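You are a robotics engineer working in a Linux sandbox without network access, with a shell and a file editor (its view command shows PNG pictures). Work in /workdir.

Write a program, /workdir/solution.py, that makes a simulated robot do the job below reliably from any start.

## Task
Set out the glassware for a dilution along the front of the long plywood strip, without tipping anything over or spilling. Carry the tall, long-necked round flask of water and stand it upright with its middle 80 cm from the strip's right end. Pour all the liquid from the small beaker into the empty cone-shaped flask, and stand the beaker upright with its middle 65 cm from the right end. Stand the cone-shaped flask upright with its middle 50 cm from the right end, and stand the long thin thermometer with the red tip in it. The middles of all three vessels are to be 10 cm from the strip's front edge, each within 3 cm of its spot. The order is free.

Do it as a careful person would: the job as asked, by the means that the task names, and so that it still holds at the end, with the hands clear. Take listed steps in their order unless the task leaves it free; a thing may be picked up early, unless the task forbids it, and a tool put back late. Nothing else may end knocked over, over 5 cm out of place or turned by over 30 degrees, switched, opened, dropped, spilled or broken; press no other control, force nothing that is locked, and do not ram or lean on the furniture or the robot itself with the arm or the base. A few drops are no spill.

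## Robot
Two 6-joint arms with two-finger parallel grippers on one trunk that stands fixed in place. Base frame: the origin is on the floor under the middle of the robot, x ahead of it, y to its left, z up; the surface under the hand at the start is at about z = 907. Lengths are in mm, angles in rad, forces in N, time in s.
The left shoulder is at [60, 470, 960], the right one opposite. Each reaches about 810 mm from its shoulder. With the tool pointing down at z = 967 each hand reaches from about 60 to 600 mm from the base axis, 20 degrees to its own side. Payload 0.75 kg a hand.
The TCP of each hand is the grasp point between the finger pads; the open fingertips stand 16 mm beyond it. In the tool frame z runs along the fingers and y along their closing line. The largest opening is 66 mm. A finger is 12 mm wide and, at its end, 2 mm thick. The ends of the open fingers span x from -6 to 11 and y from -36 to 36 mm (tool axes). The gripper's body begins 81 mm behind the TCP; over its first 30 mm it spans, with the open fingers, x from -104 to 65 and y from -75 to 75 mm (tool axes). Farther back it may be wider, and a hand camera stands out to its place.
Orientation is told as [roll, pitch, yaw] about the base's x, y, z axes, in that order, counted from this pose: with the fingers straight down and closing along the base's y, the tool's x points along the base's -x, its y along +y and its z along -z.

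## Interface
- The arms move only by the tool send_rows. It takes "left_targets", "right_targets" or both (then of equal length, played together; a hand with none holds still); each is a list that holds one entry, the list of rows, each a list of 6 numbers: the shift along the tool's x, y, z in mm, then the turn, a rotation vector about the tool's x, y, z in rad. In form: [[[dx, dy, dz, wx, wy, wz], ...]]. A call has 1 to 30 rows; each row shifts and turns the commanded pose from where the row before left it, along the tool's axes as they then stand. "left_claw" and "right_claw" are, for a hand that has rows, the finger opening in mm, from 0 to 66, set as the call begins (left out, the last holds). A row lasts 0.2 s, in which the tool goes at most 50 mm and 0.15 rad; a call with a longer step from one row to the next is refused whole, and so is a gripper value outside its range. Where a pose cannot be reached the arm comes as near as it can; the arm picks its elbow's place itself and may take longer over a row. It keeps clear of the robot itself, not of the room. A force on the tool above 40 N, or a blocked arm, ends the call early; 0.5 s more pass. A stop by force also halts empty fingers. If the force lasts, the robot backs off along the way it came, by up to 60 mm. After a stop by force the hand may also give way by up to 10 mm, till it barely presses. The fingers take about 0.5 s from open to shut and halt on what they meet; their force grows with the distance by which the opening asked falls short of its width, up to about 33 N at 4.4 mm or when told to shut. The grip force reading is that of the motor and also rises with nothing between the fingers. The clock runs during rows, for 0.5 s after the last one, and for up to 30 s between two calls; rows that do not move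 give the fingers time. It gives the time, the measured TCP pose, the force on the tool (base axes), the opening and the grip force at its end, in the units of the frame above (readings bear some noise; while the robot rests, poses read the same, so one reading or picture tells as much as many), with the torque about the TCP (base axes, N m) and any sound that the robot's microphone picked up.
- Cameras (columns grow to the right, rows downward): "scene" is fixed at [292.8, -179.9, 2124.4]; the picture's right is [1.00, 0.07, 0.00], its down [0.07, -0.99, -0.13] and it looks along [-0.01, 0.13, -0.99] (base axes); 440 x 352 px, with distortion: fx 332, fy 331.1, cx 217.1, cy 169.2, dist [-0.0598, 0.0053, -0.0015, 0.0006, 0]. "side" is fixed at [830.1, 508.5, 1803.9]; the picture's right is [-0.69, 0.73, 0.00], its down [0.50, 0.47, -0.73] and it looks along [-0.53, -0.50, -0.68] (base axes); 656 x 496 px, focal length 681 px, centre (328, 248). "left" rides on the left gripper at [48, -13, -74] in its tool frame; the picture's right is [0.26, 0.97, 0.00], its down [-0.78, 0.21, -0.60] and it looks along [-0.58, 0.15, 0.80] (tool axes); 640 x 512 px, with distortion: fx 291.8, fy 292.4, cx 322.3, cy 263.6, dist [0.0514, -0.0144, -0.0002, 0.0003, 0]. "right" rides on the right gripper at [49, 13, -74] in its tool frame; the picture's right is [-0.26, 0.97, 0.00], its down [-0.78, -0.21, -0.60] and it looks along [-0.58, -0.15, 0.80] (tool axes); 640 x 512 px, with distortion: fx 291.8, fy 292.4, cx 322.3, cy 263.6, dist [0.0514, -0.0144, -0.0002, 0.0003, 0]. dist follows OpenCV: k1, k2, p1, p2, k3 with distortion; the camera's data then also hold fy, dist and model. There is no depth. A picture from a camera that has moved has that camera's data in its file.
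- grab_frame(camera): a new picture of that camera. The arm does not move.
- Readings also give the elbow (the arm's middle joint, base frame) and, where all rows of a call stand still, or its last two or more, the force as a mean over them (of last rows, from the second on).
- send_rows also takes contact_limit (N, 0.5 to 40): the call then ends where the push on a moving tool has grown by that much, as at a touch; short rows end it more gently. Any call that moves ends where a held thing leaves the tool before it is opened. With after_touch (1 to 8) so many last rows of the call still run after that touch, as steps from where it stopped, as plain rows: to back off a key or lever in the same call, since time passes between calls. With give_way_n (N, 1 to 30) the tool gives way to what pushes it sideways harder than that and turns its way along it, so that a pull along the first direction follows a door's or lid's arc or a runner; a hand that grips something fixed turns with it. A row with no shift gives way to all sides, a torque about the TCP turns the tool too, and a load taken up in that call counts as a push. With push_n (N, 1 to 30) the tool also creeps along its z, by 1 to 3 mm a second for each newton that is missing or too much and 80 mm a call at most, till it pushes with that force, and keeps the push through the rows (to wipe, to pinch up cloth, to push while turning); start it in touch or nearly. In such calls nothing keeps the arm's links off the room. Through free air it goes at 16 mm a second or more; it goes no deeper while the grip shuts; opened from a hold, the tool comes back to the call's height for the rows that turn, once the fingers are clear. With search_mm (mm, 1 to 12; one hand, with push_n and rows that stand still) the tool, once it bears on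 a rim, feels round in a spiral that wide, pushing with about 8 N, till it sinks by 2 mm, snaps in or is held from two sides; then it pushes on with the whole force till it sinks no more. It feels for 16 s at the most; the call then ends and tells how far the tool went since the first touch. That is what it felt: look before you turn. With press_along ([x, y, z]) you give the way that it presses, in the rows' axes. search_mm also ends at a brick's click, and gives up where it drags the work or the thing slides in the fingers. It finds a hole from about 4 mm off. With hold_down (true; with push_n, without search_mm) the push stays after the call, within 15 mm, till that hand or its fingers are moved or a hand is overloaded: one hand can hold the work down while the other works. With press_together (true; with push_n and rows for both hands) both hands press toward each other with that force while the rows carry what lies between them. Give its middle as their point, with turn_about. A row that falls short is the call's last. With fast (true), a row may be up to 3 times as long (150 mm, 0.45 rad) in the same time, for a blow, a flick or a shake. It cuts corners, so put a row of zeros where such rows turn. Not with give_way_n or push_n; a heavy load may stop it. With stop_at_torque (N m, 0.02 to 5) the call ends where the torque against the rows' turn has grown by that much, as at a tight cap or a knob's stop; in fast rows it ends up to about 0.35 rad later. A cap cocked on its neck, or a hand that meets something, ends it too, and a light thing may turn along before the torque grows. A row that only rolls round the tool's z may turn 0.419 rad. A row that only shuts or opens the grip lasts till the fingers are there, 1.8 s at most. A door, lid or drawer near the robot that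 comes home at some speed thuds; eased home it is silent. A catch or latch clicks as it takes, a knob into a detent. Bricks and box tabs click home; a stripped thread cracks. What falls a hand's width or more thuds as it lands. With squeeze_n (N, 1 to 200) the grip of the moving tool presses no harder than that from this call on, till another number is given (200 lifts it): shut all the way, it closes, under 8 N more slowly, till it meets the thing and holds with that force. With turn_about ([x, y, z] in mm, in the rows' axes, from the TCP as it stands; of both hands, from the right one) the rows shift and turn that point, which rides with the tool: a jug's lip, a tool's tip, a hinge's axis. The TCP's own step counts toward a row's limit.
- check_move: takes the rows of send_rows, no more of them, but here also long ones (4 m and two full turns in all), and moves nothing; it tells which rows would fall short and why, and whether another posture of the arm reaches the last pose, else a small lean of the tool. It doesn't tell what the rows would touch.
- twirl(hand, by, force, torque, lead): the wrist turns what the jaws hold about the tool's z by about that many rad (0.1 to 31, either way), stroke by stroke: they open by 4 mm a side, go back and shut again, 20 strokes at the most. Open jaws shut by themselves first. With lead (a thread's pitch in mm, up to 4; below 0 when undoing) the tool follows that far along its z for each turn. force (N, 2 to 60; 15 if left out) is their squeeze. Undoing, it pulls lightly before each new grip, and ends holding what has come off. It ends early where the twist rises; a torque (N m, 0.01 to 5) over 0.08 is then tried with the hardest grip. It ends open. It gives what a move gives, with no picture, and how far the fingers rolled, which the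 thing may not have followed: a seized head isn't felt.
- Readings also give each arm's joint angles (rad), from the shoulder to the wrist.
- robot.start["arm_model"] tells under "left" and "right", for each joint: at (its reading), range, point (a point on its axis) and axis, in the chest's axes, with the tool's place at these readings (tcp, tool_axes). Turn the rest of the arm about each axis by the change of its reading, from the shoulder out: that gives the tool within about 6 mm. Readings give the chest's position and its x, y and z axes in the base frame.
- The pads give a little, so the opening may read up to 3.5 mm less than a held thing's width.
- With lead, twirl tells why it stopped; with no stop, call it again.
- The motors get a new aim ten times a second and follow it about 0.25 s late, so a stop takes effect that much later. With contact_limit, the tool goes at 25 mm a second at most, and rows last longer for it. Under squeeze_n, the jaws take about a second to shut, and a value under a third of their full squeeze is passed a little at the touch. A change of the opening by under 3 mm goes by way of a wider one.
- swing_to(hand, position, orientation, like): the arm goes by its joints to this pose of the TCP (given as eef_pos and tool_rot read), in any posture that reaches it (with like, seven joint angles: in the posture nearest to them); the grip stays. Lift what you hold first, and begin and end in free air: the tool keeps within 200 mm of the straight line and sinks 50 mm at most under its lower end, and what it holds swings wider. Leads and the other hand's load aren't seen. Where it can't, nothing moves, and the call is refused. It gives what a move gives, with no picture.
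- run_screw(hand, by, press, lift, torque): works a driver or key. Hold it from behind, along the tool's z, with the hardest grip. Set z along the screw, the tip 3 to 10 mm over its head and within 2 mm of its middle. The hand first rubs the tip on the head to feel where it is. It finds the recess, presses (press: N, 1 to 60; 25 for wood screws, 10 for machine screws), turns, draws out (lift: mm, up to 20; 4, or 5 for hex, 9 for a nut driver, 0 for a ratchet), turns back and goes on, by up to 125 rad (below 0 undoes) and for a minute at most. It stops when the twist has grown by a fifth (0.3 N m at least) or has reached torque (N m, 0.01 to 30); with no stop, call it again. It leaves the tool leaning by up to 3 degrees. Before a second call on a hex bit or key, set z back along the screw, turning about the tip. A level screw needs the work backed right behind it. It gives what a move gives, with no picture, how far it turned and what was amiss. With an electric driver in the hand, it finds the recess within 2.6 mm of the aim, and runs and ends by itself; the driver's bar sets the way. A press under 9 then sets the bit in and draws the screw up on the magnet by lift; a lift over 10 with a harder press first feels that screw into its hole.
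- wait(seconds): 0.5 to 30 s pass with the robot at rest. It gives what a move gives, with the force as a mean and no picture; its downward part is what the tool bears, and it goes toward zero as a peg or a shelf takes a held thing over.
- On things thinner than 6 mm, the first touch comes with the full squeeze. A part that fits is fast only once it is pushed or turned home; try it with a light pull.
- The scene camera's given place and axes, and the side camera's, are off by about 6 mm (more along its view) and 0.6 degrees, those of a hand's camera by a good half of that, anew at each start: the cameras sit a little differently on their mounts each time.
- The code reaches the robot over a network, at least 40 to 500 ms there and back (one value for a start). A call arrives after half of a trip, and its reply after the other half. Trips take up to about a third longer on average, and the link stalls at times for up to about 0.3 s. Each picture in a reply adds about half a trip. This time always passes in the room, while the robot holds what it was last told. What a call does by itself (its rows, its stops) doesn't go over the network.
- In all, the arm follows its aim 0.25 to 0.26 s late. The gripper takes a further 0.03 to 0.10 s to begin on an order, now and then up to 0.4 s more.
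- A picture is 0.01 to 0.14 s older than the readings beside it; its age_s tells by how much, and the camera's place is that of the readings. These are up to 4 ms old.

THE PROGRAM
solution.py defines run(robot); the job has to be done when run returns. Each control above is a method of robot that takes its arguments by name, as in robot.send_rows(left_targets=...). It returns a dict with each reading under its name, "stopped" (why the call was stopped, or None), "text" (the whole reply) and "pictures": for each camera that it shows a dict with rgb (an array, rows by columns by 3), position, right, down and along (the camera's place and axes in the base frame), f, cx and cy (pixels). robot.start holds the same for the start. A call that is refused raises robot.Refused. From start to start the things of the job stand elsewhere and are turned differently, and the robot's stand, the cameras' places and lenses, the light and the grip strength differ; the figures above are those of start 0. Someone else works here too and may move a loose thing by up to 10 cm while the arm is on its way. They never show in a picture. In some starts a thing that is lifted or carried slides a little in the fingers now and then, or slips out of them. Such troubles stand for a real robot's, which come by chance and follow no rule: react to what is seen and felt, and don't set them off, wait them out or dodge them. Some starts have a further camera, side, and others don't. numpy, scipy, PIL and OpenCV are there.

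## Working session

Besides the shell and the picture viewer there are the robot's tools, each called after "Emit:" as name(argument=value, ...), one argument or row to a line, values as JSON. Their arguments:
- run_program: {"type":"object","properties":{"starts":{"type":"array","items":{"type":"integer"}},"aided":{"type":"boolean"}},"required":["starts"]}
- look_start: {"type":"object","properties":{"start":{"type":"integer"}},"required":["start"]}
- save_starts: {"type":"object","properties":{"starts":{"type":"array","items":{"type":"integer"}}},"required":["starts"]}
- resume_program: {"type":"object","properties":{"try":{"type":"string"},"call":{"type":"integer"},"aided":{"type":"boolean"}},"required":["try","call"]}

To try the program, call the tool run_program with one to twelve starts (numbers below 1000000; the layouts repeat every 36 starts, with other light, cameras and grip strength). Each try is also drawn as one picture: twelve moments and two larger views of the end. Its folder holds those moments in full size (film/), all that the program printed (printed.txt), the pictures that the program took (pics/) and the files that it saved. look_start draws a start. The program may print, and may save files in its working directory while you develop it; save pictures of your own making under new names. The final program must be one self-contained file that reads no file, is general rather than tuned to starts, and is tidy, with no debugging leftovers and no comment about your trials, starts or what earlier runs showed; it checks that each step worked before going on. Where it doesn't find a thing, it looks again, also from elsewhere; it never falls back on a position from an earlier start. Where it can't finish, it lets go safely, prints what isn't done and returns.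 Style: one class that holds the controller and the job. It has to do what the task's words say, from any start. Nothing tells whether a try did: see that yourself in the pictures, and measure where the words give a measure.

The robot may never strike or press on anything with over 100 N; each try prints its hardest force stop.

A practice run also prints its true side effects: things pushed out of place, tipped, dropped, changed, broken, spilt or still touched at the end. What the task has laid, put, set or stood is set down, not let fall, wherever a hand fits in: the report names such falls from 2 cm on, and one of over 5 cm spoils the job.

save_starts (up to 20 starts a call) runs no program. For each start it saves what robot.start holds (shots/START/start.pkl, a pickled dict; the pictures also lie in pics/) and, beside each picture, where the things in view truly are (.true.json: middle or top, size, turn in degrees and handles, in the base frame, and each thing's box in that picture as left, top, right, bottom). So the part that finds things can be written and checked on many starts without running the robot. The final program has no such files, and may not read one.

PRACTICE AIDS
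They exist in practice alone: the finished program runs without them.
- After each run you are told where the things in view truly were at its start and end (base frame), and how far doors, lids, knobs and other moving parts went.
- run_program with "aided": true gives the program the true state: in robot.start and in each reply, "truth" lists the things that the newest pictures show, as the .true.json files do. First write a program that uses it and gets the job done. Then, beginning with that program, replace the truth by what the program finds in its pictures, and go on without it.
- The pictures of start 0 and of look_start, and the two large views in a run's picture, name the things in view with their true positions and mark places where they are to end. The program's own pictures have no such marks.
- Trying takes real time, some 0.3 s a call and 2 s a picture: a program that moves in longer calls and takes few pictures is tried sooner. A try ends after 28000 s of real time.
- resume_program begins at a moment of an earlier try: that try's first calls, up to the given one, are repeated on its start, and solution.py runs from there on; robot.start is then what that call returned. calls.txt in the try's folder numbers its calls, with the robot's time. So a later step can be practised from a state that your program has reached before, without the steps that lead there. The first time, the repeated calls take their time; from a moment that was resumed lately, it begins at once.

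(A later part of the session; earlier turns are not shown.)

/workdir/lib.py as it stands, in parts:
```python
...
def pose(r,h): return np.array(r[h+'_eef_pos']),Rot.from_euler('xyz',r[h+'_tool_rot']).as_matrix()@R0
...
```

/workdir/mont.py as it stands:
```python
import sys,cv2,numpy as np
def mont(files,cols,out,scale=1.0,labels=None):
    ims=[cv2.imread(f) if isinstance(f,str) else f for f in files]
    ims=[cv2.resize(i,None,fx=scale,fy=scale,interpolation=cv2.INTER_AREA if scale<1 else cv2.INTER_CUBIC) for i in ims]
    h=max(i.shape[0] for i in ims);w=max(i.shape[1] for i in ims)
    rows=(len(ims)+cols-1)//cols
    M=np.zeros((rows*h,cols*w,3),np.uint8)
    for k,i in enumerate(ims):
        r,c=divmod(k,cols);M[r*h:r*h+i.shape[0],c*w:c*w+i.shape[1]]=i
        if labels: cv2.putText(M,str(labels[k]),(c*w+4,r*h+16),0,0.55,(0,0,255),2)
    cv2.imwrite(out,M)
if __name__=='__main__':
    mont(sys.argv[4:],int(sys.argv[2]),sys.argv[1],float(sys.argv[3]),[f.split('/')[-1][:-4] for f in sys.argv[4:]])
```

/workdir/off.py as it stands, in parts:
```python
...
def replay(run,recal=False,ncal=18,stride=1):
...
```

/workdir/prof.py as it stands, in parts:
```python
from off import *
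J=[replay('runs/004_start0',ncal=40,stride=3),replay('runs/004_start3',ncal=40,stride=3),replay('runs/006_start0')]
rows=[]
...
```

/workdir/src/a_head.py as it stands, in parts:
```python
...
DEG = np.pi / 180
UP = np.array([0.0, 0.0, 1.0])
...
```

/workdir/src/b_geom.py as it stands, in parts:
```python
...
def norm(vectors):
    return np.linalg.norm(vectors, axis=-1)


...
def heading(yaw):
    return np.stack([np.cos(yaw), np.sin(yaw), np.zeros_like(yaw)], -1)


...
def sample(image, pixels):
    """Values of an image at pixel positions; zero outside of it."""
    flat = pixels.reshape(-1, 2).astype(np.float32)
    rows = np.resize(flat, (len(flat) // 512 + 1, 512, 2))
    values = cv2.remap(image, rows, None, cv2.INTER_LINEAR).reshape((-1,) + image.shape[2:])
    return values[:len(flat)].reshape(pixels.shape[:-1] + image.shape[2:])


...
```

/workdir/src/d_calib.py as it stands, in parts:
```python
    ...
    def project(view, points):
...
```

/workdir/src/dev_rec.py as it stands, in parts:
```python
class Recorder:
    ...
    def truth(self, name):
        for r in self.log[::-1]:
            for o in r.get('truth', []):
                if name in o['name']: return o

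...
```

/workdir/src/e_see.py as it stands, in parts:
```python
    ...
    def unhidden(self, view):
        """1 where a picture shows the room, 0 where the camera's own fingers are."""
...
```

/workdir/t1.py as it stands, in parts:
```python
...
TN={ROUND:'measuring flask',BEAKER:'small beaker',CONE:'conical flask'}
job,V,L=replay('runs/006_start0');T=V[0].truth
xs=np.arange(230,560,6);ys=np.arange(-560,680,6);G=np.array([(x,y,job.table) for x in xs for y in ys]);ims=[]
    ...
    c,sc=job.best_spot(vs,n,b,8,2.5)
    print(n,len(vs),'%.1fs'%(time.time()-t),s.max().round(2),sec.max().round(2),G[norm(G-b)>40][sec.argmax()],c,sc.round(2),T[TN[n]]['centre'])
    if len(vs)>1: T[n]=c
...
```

View /workdir/tmp/m1.png

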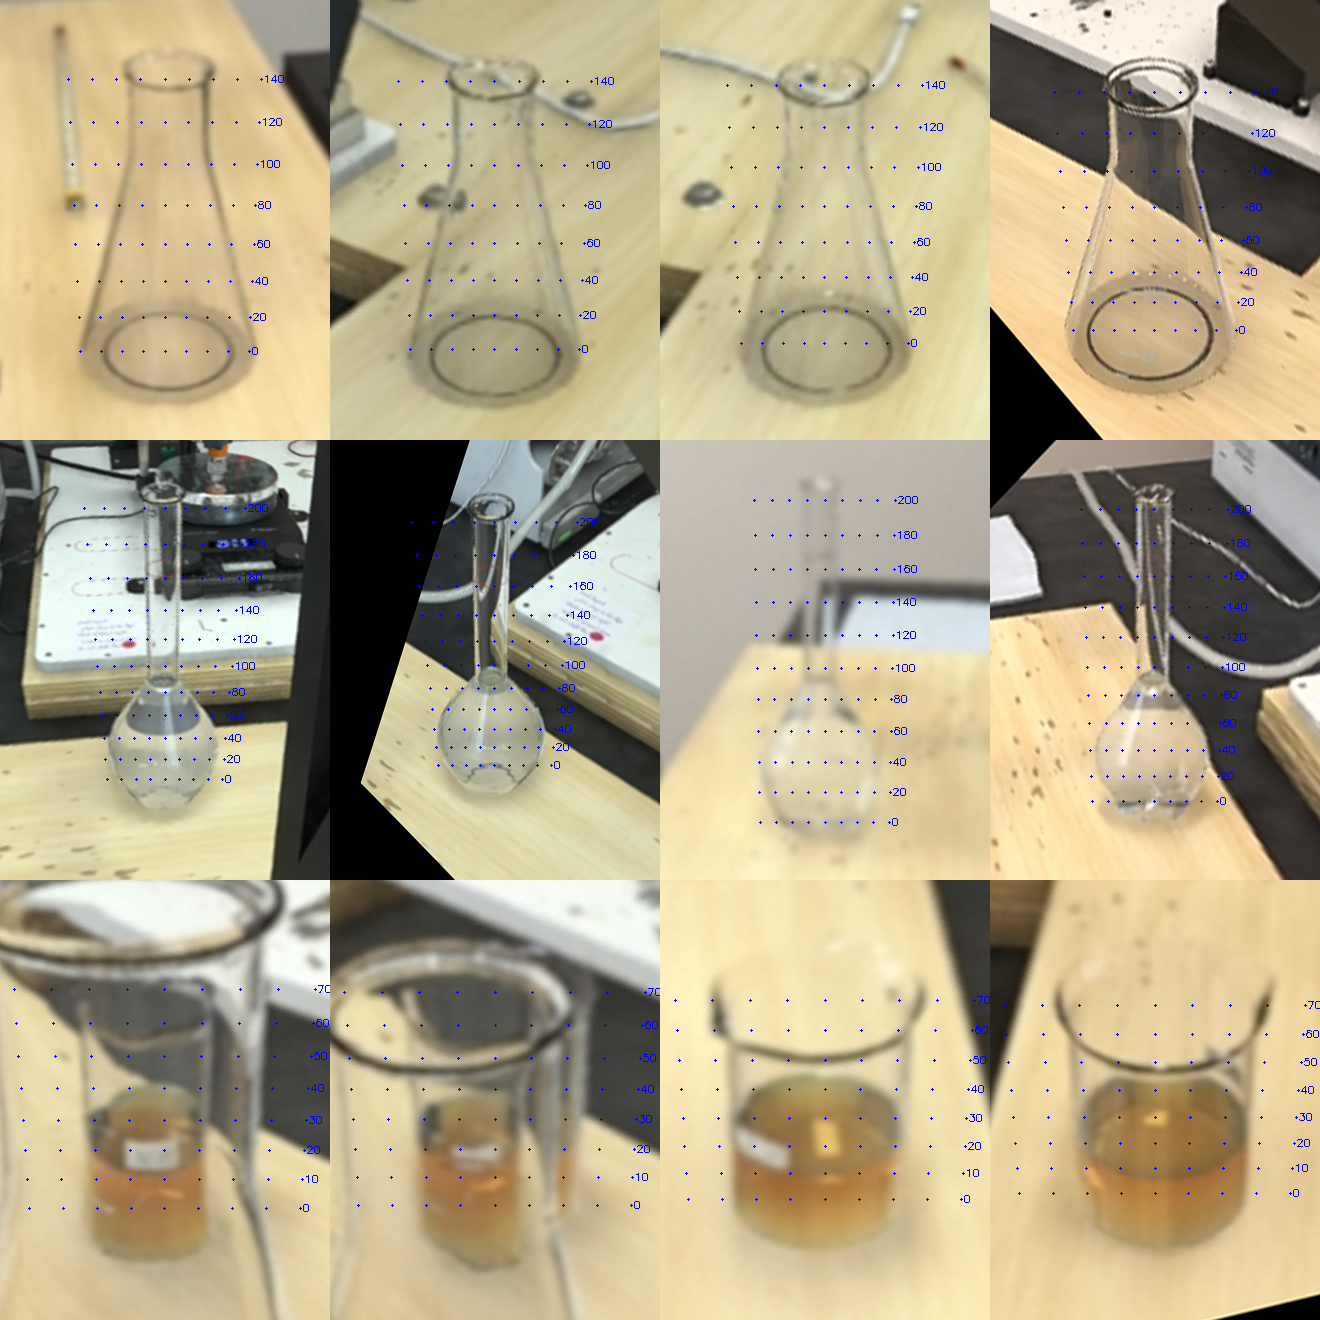

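```bash
cd /workdir; sed -i "s/T=V\[0\].truth/TT=V[0].truth;T={}/; s/T\[TN\[n\]\]/TT[TN[n]]/" t1.py; python3 t1.py | tail -5 && echo ok
```

```text
conical flask 18 3.5s 0.51 0.17 [482.    28.   906.82] [369.5  -75.4  906.82] 0.56 [371.0, -74.0, 979.0]
conical flask 1 0.2s 0.3 0.27 [302.   616.   906.82] [367.6  -75.5  906.82] 0.32 [371.0, -74.0, 979.0]
round flask [('s', [-1.2, -0.9], 0.33), ('l', [-0.3, 1.1], 0.44), ('s', [-2.0, -1.5], 0.4), ('l', [0.5, -0.2], 0.59), ('r', [-1.2, 9.1], 0.13), ('l', [-4.5, 4.0], 0.3), ('l', [-0.8, -0.8], 0.32), ('l', [-2.0, -1.2], 0.54), ('l', [-0.5, 2.0], 0.17), ('l', [1.1, 0.0], 0.42), ('r', [-1.2, -1.6], 0.19), ('r', [-1.2, -1.6], 0.18)]
beaker [('s', [0.5, -0.5], 0.44), ('s', [0.5, 0.5], 0.44), ('l', [0.0, -0.3], 0.43), ('r', [-0.9, 0.5], 0.39), ('l', [0.0, 1.5], 0.45), ('r', [0.5, -0.3], 0.49), ('l', [0.0, 1.2], 0.44), ('r', [-1.7, 0.0], 0.35), ('l', [0.0, 0.3], 0.44), ('r', [-1.4, 0.4], 0.4), ('r', [-2.8, -5.1], 0.34), ('r', [-0.8, -4.0], 0.39)]
conical flask [('s', [-2.0, -0.3], 0.32), ('s', [0.8, 0.3], 0.6), ('l', [0.0, -0.8], 0.5), ('r', [-0.3, 0.8], 0.6), ('l', [-0.8, 2.0], 0.38), ('r', [-0.5, -1.1], 0.53), ('l', [-0.5, 3.0], 0.53), ('r', [-0.8, -1.1], 0.59), ('l', [-0.5, 2.0], 0.59), ('r', [-0.8, -1.7], 0.46), ('l', [0.3, 2.5], 0.48), ('r', [0.0, -0.3], 0.6), ('l', [-0.5, 2.5], 0.5), ('r', [0.8, 2.5], 0.59), ('r', [0.8, 1.1], 0.53), ('r', [0.0, 0.5], 0.56)]
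ok
```

View /workdir/tmp/m1.png

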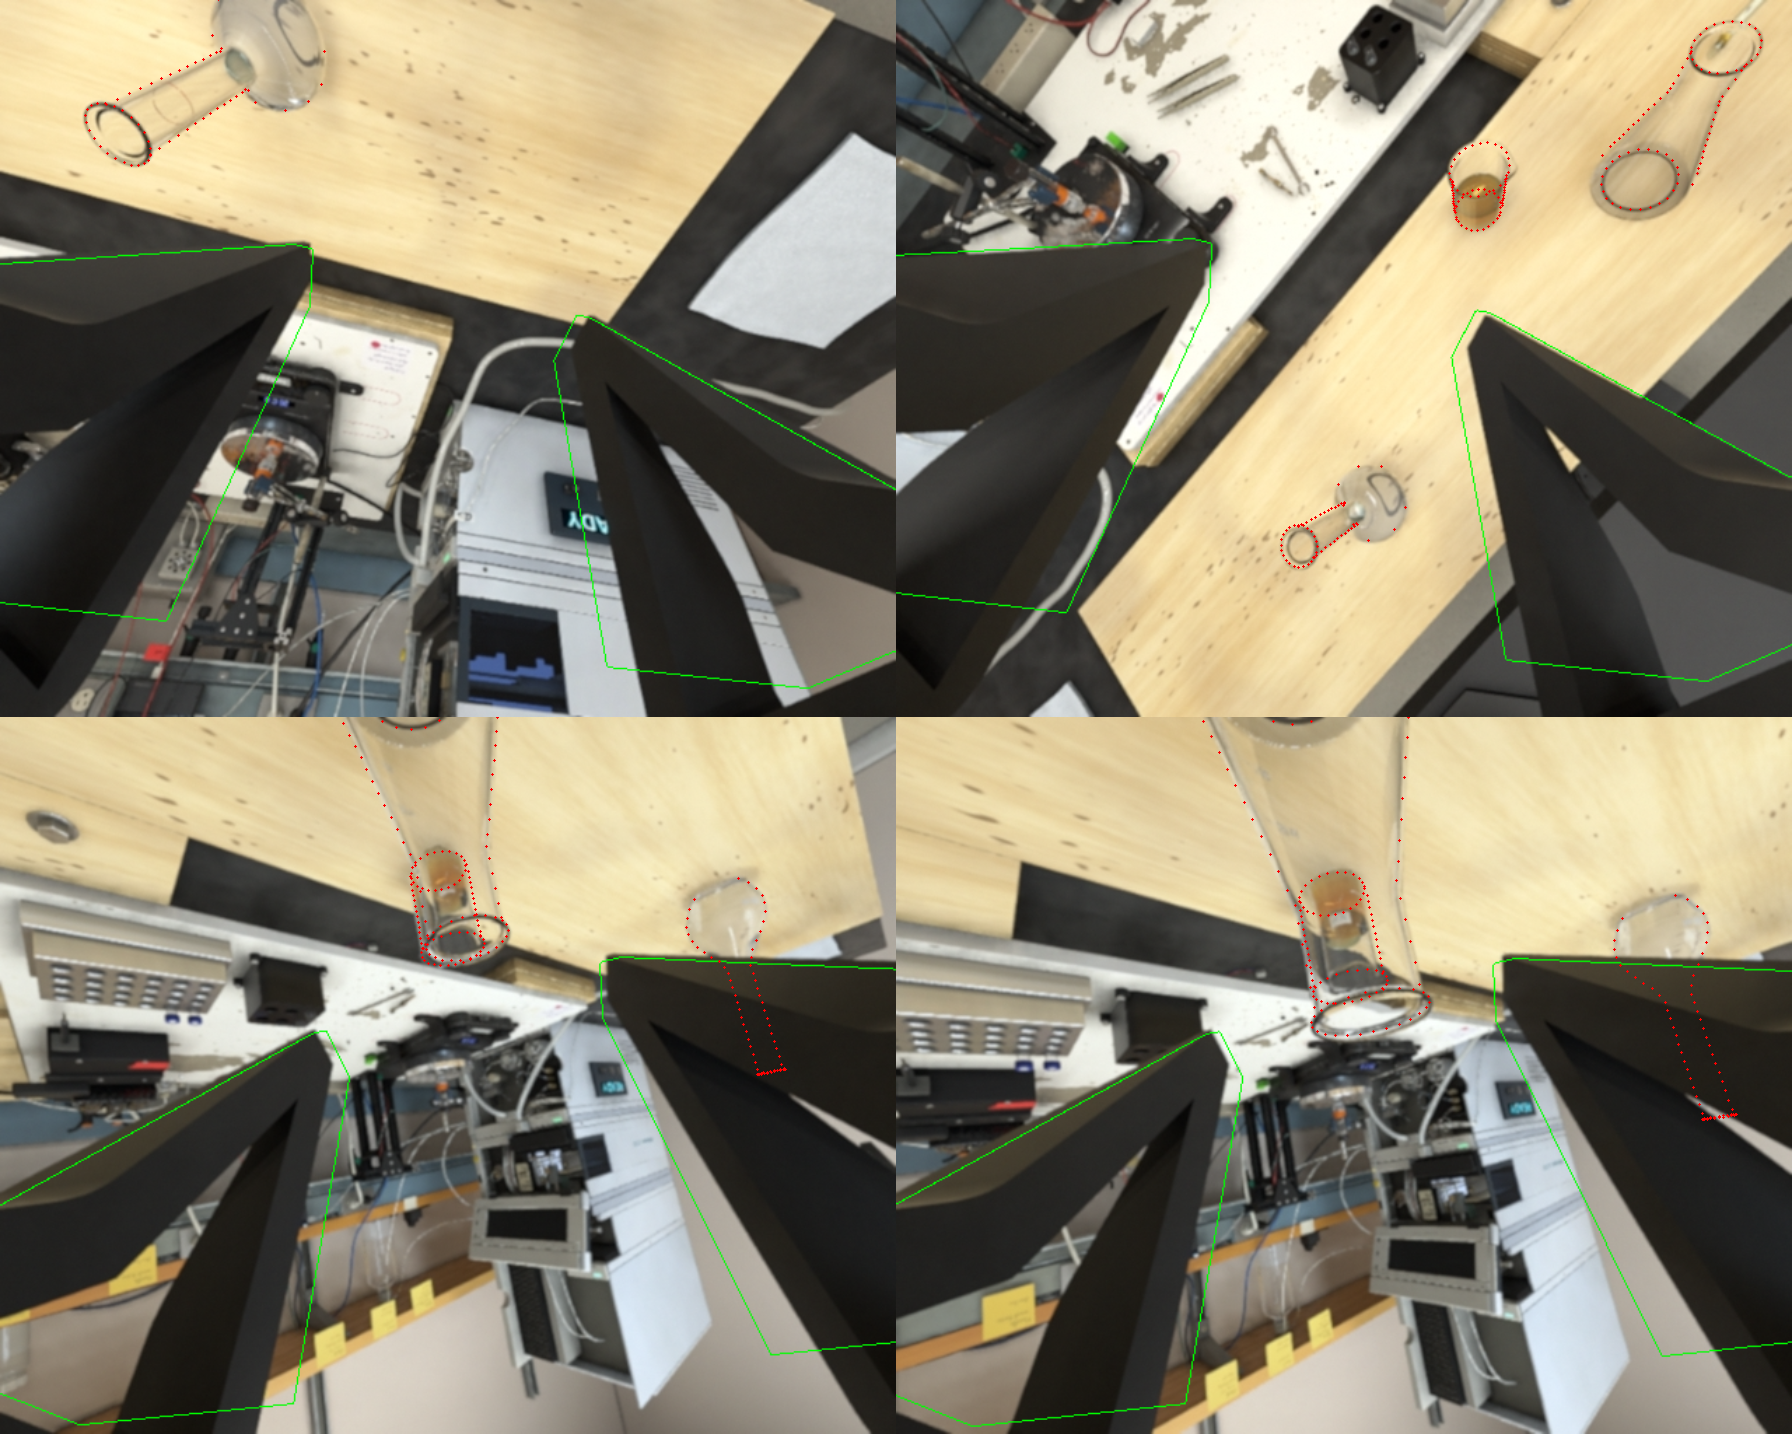

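```bash
cd /workdir; cat > t2.py <<'E'
from off import *
ims=[]
for run in('runs/006_start0','runs/004_start3'):
    job,V,L=replay(run);t=V[0].truth['lab thermometer'];c=np.array(t['centre']);c[2]=job.table+4;d=heading(t['yaw']*DEG);n=np.cross(UP,d)
    X,Y=np.meshgrid(np.arange(-170,170,.25),np.arange(-12,12,.25));P=c+X[...,None]*d+Y[...,None]*n
    C=[]
    for v in V:
        px=job.project(v,P);m=sample(job.unhidden(v),px).mean()
        if m>.99: C.append((norm(v.pose[:3,3]-c),sample(v.rgb,px)))
    C.sort(key=lambda x:x[0])
    for _,im in C[:3]+C[-2:]:
        im=im[...,::-1].copy()
        for x in range(0,301,10): im[:5+5*(x%50==0),(x+20)*4]=(255,0,0)
        ims.append(im)
mont(ims,1,'tmp/m1.png')
E
python3 t2.py
```

```text
(no output)
```

View /workdir/tmp/m1.png

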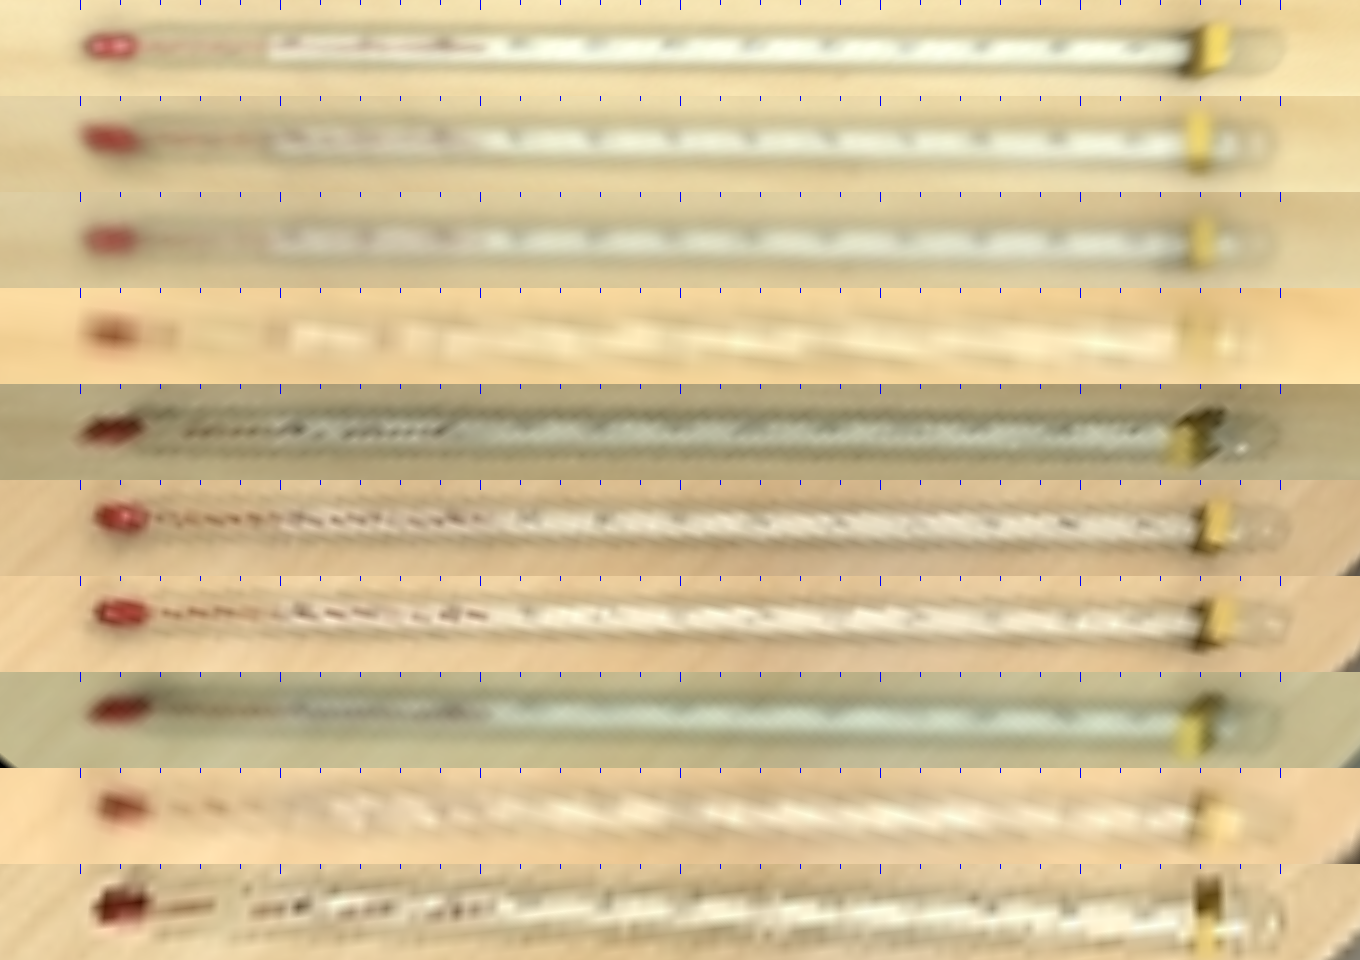

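```bash
cd /workdir && ls && cat src/a_head.py src/b_geom.py src/c_arm.py
```

```text
ba.py
ba2.py
dump.py
fit.py
fit2.py
fitlib.py
lib.py
mont.py
off.py
pick_survey.py
pics
prof.py
runs
servo.py
shots
solution.py
src
start0
t1.py
t2.py
tmp
"""Sets out the glassware for a dilution along the front of the plywood strip.

The arms first look over the bench. Those pictures calibrate joints and cameras and show where
the strip and the glassware are. Then the job is planned and done step by step, with a new look
before each grasp and after each release. Lengths are in mm, angles in rad, poses are 4 x 4
matrices in the base frame.
"""
import itertools
from types import SimpleNamespace

import cv2
import numpy as np
from scipy.ndimage import gaussian_filter1d
from scipy.optimize import least_squares
from scipy.spatial.transform import Rotation

DEG = np.pi / 180
UP = np.array([0.0, 0.0, 1.0])
HANDS = ("left", "right")
SIDE = {"left": -1, "right": 1}

# Arm: axis and link of each joint, and how far the soft joints stay behind their command.
JOINT_AXES = (2, 1, 1, 2, 1, 2)
LINKS = np.array([[0, 0, 0], [59.55, 0, 300], [0, 0, 200], [0, 0, 100], [0, 0, 70], [0, 0, 129.7]])
LINK_WEIGHTS = np.array([0, 7.8, 3.1, 4.0, 1.1, 6.9])
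SAG_PER_NM = np.array([0, 3.3, 1.6, 10, 6, 0]) * 1e-3
DEAD_BAND = np.array([2.5, 13.5, 6.5, 2, 3, 3.5]) * 1e-3
OPEN = 66.0

# Postures of the right arm, high over the bench; the left arm takes their mirror image.
REST = (0.0, -0.3, 1.3, 0.0, 1.95, 0.0)
SURVEY = (REST, (0.1, 0.4, 0.75, 1.1, 2.05, -1.0), (0.9, 0.2, 0.95, -0.8, 2.0, -1.8),
          (0.9, 0.0, 1.05, 0.0, 2.0, 0.9), (0.8, -0.3, 1.4, -0.2, 1.2, 2.7),
          (0.1, 0.3, 0.7, 0.4, 1.7, 2.2), (0.3, -0.4, 1.4, 0.5, 1.6, 2.1))

# Vessels: outline as (height, radius), visible rings as (height, radius), the height at which the
# fingers take them, and their distance from the strip's right end when the job is done.
ROUND, BEAKER, CONE, ROD = "round flask", "beaker", "conical flask", "thermometer"
VESSELS = {
    ROUND: SimpleNamespace(
        outline=np.array([(0, 20), (8, 27), (18, 32.5), (28, 35.2), (38, 35.3), (48, 33), (58, 28.5),
                          (70, 21), (82, 13.5), (95, 10.3), (205, 10.3), (210, 12)]),
        rings=((209, 11.3),), grip=172.0, spot=800.0),
    BEAKER: SimpleNamespace(
        outline=np.array([(0, 24), (4, 25), (67, 25), (72, 27)]),
        rings=((71.5, 26.3), (0.5, 23.5)), grip=44.0, spot=650.0),
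    CONE: SimpleNamespace(
        outline=np.array([(0, 36), (3, 40.5), (8, 42), (14, 41), (103, 17), (140, 17), (145, 19.5)]),
        rings=((144, 18.3), (0.5, 31.5)), grip=118.0, spot=500.0),
}
FROM_FRONT = 100.0


def frame(rotation=np.eye(3), position=(0, 0, 0)):
    rotation, position = np.asarray(rotation, float), np.asarray(position, float)
    pose = np.zeros(np.broadcast_shapes(rotation.shape[:-2], position.shape[:-1]) + (4, 4))
    pose[..., :3, :3], pose[..., :3, 3], pose[..., 3, 3] = rotation, position, 1
    return pose


def turn(vector):
    return Rotation.from_rotvec(vector).as_matrix()


def turn_of(pose):
    return Rotation.from_matrix(pose[..., :3, :3]).as_rotvec()


def about(vector, point):
    """The motion that turns by a rotation vector about a point."""
    rotation = turn(vector)
    return frame(rotation, point - rotation @ point)


def shifted(pose, shift):
    return frame(pose[..., :3, :3], pose[..., :3, 3] + shift)


def carry(pose, points):
    """Points given in a pose's frame (or in many poses' frames), told in the frame above."""
    return points @ np.swapaxes(pose[..., :3, :3], -1, -2) + pose[..., None, :3, 3]


def norm(vectors):
    return np.linalg.norm(vectors, axis=-1)


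def unit(vectors):
    return vectors / (norm(vectors)[..., None] + 1e-12)


def heading(yaw):
    return np.stack([np.cos(yaw), np.sin(yaw), np.zeros_like(yaw)], -1)


def attitude(yaw, dip, roll=0.0):
    """Tool axes with the fingers along a yaw, dipped below level and rolled about themselves."""
    return Rotation.from_euler("ZYZ", [yaw, np.pi / 2 + dip, roll]).as_matrix()


def line(*poses):
    """Poses in short steps along straight lines through the given ones."""
    steps = [poses[0][None]]
    for a, b in zip(poses, poses[1:]):
        shift, twist = b[:3, 3] - a[:3, 3], turn_of(b @ np.linalg.inv(a))
        share = np.linspace(0, 1, int(max(norm(shift) / 12, norm(twist) / 0.07)) + 2)[1:, None]
        steps.append(frame(turn(share * twist) @ a[:3, :3], a[:3, 3] + share * shift))
    return np.concatenate(steps)


def joint_line(*postures):
    steps = [np.array(postures[:1])]
    for a, b in zip(postures, postures[1:]):
        steps.append(np.linspace(a, b, int(np.abs(b - a).max() / 0.04) + 2)[1:])
    return np.concatenate(steps)


def sample(image, pixels):
    """Values of an image at pixel positions; zero outside of it."""
    flat = pixels.reshape(-1, 2).astype(np.float32)
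    rows = np.resize(flat, (len(flat) // 512 + 1, 512, 2))
    values = cv2.remap(image, rows, None, cv2.INTER_LINEAR).reshape((-1,) + image.shape[2:])
    return values[:len(flat)].reshape(pixels.shape[:-1] + image.shape[2:])


class Setback(Exception):
    """A step did not work out; the job looks again and goes on from what it finds."""


class Job:
    def __init__(self, robot):
        self.robot = robot
        self.reading = robot.start
        model, chest = robot.start["arm_model"], np.array(robot.start["chest position"])
        self.shoulder = {h: chest + model[h]["point"][1] for h in HANDS}
        self.limits = np.delete(model["right"]["range"], 2, 0) + [0.11, -0.11]
        self.table = 907.0
        # Errors of each arm: base turn and shift, joint offsets, camera mount turn and shift.
        self.errors = {h: np.zeros(18) for h in HANDS}
        self.aim = {h: self.joints(h) for h in HANDS}
        self.sense = {h: np.zeros(6) for h in HANDS}
        self.trim = {h: np.zeros(6) for h in HANDS}
        self.views, self.matches = [], []
        self.setup()

    # ------------------------------------------------------------------ kinematics

    def joints(self, hand):
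        """Joint readings, counted the same way round for both arms."""
        return self.mirrored(hand, np.delete(self.reading[hand + "_joint angles"], 2))

    @staticmethod
    def mirrored(hand, posture):
        return np.array(posture) * [SIDE[hand], 1, 1, SIDE[hand], 1, SIDE[hand]]

    def chain(self, hand, q):
        """Frames of the six joints and of the tool of an arm without errors."""
        q = np.asarray(q)
        rotation, position, frames = np.eye(3), self.shoulder[hand], []
        for j, (axis, link) in enumerate(zip(JOINT_AXES, LINKS)):
            rotation = rotation @ turn(q[..., j, None] * np.eye(3)[axis])
            frames.append(frame(rotation, position))
            position = position + rotation @ link
        return np.array(frames + [frame(rotation, position)])

    def base_error(self, hand):
        return shifted(about(self.errors[hand][:3], self.shoulder[hand]), self.errors[hand][3:6])

    def true_chain(self, hand, q):
        return self.base_error(hand) @ self.chain(hand, q + self.errors[hand][6:12])

    def tool(self, hand, q=None):
        """Where the tool truly is, now or at the given joint readings."""
        return self.true_chain(hand, self.joints(hand) if q is None else q)[-1]

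    def postures(self, hand, poses, like=None):
        """Joint readings that lead the tool smoothly through poses, or None if there are none."""
        poses = np.linalg.inv(self.base_error(hand)) @ poses.reshape(-1, 4, 4)
        wrist = poses[:, :3, 3] - LINKS[4:, 2].sum() * poses[:, :3, 2] - self.shoulder[hand]
        upper, fore, crook = norm(LINKS[1]), LINKS[2:4, 2].sum(), np.arctan2(*LINKS[1, ::2])
        reach, radius = norm(wrist), norm(wrist[:, :2])
        if reach.max() > 0.985 * (upper + fore) or radius.min() < 90 or reach.min() < 170:
            return None
        bend = np.arccos((reach ** 2 - upper ** 2 - fore ** 2) / (2 * upper * fore))
        lean = (np.arctan2(radius, wrist[:, 2])
                - np.arctan2(fore * np.sin(bend), upper + fore * np.cos(bend)))
        waist = np.arctan2(wrist[:, 1], wrist[:, 0])
        forearm = Rotation.from_euler("ZY", np.c_[waist, lean + bend]).as_matrix()
        r = np.swapaxes(forearm, 1, 2) @ poses[:, :3, :3]
        q = np.c_[waist, lean - crook, bend + crook, np.arctan2(r[:, 1, 2], r[:, 0, 2]),
                  np.arccos(np.clip(r[:, 2, 2], -1, 1)), np.arctan2(r[:, 2, 1], -r[:, 2, 0])]
        flipped = q * [1, 1, 1, 1, -1, 1] - np.pi * np.sign(q) * [0, 0, 0, 1, 0, 1]
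        if like is not None and norm(flipped[0] - like) < norm(q[0] - like):
            q = flipped
        q = q - self.errors[hand][6:12]
        within = (q > self.limits[:, 0]).all() and (q < self.limits[:, 1]).all()
        smooth = np.abs(np.diff(q, axis=0)).max(initial=0) < 0.5 and np.abs(q[:, 4]).min() > 0.2
        return q if within and smooth else None

    # ------------------------------------------------------------------ motion

    def sag(self, hand, q):
        """How far the arm's own weight pulls each joint off its command."""
        frames = self.chain(hand, q)
        points = frames[..., :3, 3]
        centres = (points[:-1] + points[1:]) / 2
        torques = [sum(LINK_WEIGHTS[k] * np.cross(UP, centres[k] - points[j]) for k in range(j, 6))
                   * frames[j, ..., :3, axis] for j, axis in enumerate(JOINT_AXES)]
        return np.sum(torques, -1).T / 1000 * SAG_PER_NM

    def progress(self, hand, path, pace):
        """Rows that it takes to each point of a path, at a pace in mm a row."""
        poses = self.chain(hand, path)[-1]
        steps = np.linalg.inv(poses[:-1]) @ poses[1:]
        size = np.max([norm(steps[:, :3, 3]), 280 * norm(turn_of(steps)),
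                       160 * np.abs(np.diff(path, axis=0)).max(1)], 0)
        return np.r_[0, np.cumsum(size / pace + 1e-6)]

    def aims(self, hand, wanted):
        """Commands, ahead by friction and sag, that make the joints pass the wanted readings."""
        senses = []
        for step in np.diff(wanted, axis=0):
            self.sense[hand] = np.clip(self.sense[hand] + step / 1e-3, -1, 1)
            senses.append(self.sense[hand])
        return wanted[1:] - self.sag(hand, wanted[1:]) + DEAD_BAND * senses - self.trim[hand]

    def send(self, aims, **options):
        """Plays joint commands as rows; rows that would be too long are split."""
        aims = {h: np.vstack([self.aim[h], a]) for h, a in aims.items()}
        while True:
            poses = {h: self.chain(h, a)[-1] for h, a in aims.items()}
            steps = {h: np.linalg.inv(p[:-1]) @ p[1:] for h, p in poses.items()}
            rows = {h: np.c_[s[:, :3, 3], turn_of(s)].round(6) for h, s in steps.items()}
            long = np.flatnonzero(np.any([(norm(r[:, :3]) > 49) | (norm(r[:, 3:]) > 0.147)
                                          for r in rows.values()], 0))
            if not len(long):
                break
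            aims = {h: np.insert(a, long + 1, (a[long] + a[long + 1]) / 2, 0)
                    for h, a in aims.items()}
        count = len(next(iter(rows.values())))
        for part in np.array_split(np.arange(count), -(-count // 30)):
            targets = {h + "_targets": [r[part].tolist()] for h, r in rows.items()}
            self.reading = self.robot.send_rows(**targets, **options)
            for hand in aims:
                self.aim[hand] = aims[hand][part[-1] + 1]
            trouble = self.reading["stopped"] or next(
                (key for key in self.reading if "out of reach" in key), None)
            if trouble:
                for hand in aims:
                    self.aim[hand], self.trim[hand] = self.joints(hand), np.zeros(6)
                raise Setback(f"a move ended early: {trouble}")

    def drive(self, paths, pace=32.0, **options):
        """Moves one arm or both along paths of joint readings, starting and ending gently."""
        paths = {h: np.vstack([self.joints(h), p]) for h, p in paths.items()}
        progress = {h: self.progress(h, p, pace) for h, p in paths.items()}
        count = int(np.ceil(max(p[-1] for p in progress.values()))) + 2
        speed = np.minimum(np.minimum(np.arange(1, count + 1), np.arange(count, 0, -1)), 3)
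        share = np.r_[0, np.cumsum(speed)] / speed.sum()
        aims = {}
        for hand, path in paths.items():
            wanted = [np.interp(share * progress[hand][-1], progress[hand], j) for j in path.T]
            aims[hand] = self.aims(hand, np.transpose(wanted))
        self.send(aims, **options)
        for hand, path in paths.items():
            self.trim[hand] = np.clip(self.trim[hand] + 0.6 * (self.joints(hand) - path[-1]),
                                      -0.04, 0.04)

    def move(self, hand, *poses, pace=20.0, within=None, **options):
        """Moves the tool along straight lines and, if asked, corrects where it came to rest."""
        path = self.postures(hand, line(self.tool(hand), *poses)[1:], self.joints(hand))
        if path is None or np.abs(path[0] - self.joints(hand)).max() > 0.5:
            raise Setback("a pose is out of reach")
        self.drive({hand: path}, pace, **options)
        for _ in range(3 if within else 0):
            if norm((self.tool(hand) - poses[-1])[:3, 3]) < within:
                break
            self.drive({hand: path[-1:]}, 4.0)

    def fingers(self, hand, opening, rows=4, **options):
        self.send({hand: [self.aim[hand]] * rows}, **{hand + "_claw": float(opening)}, **options)
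        return self.opening(hand)

    def opening(self, hand):
        return self.reading[hand + "_grip_width"]
```

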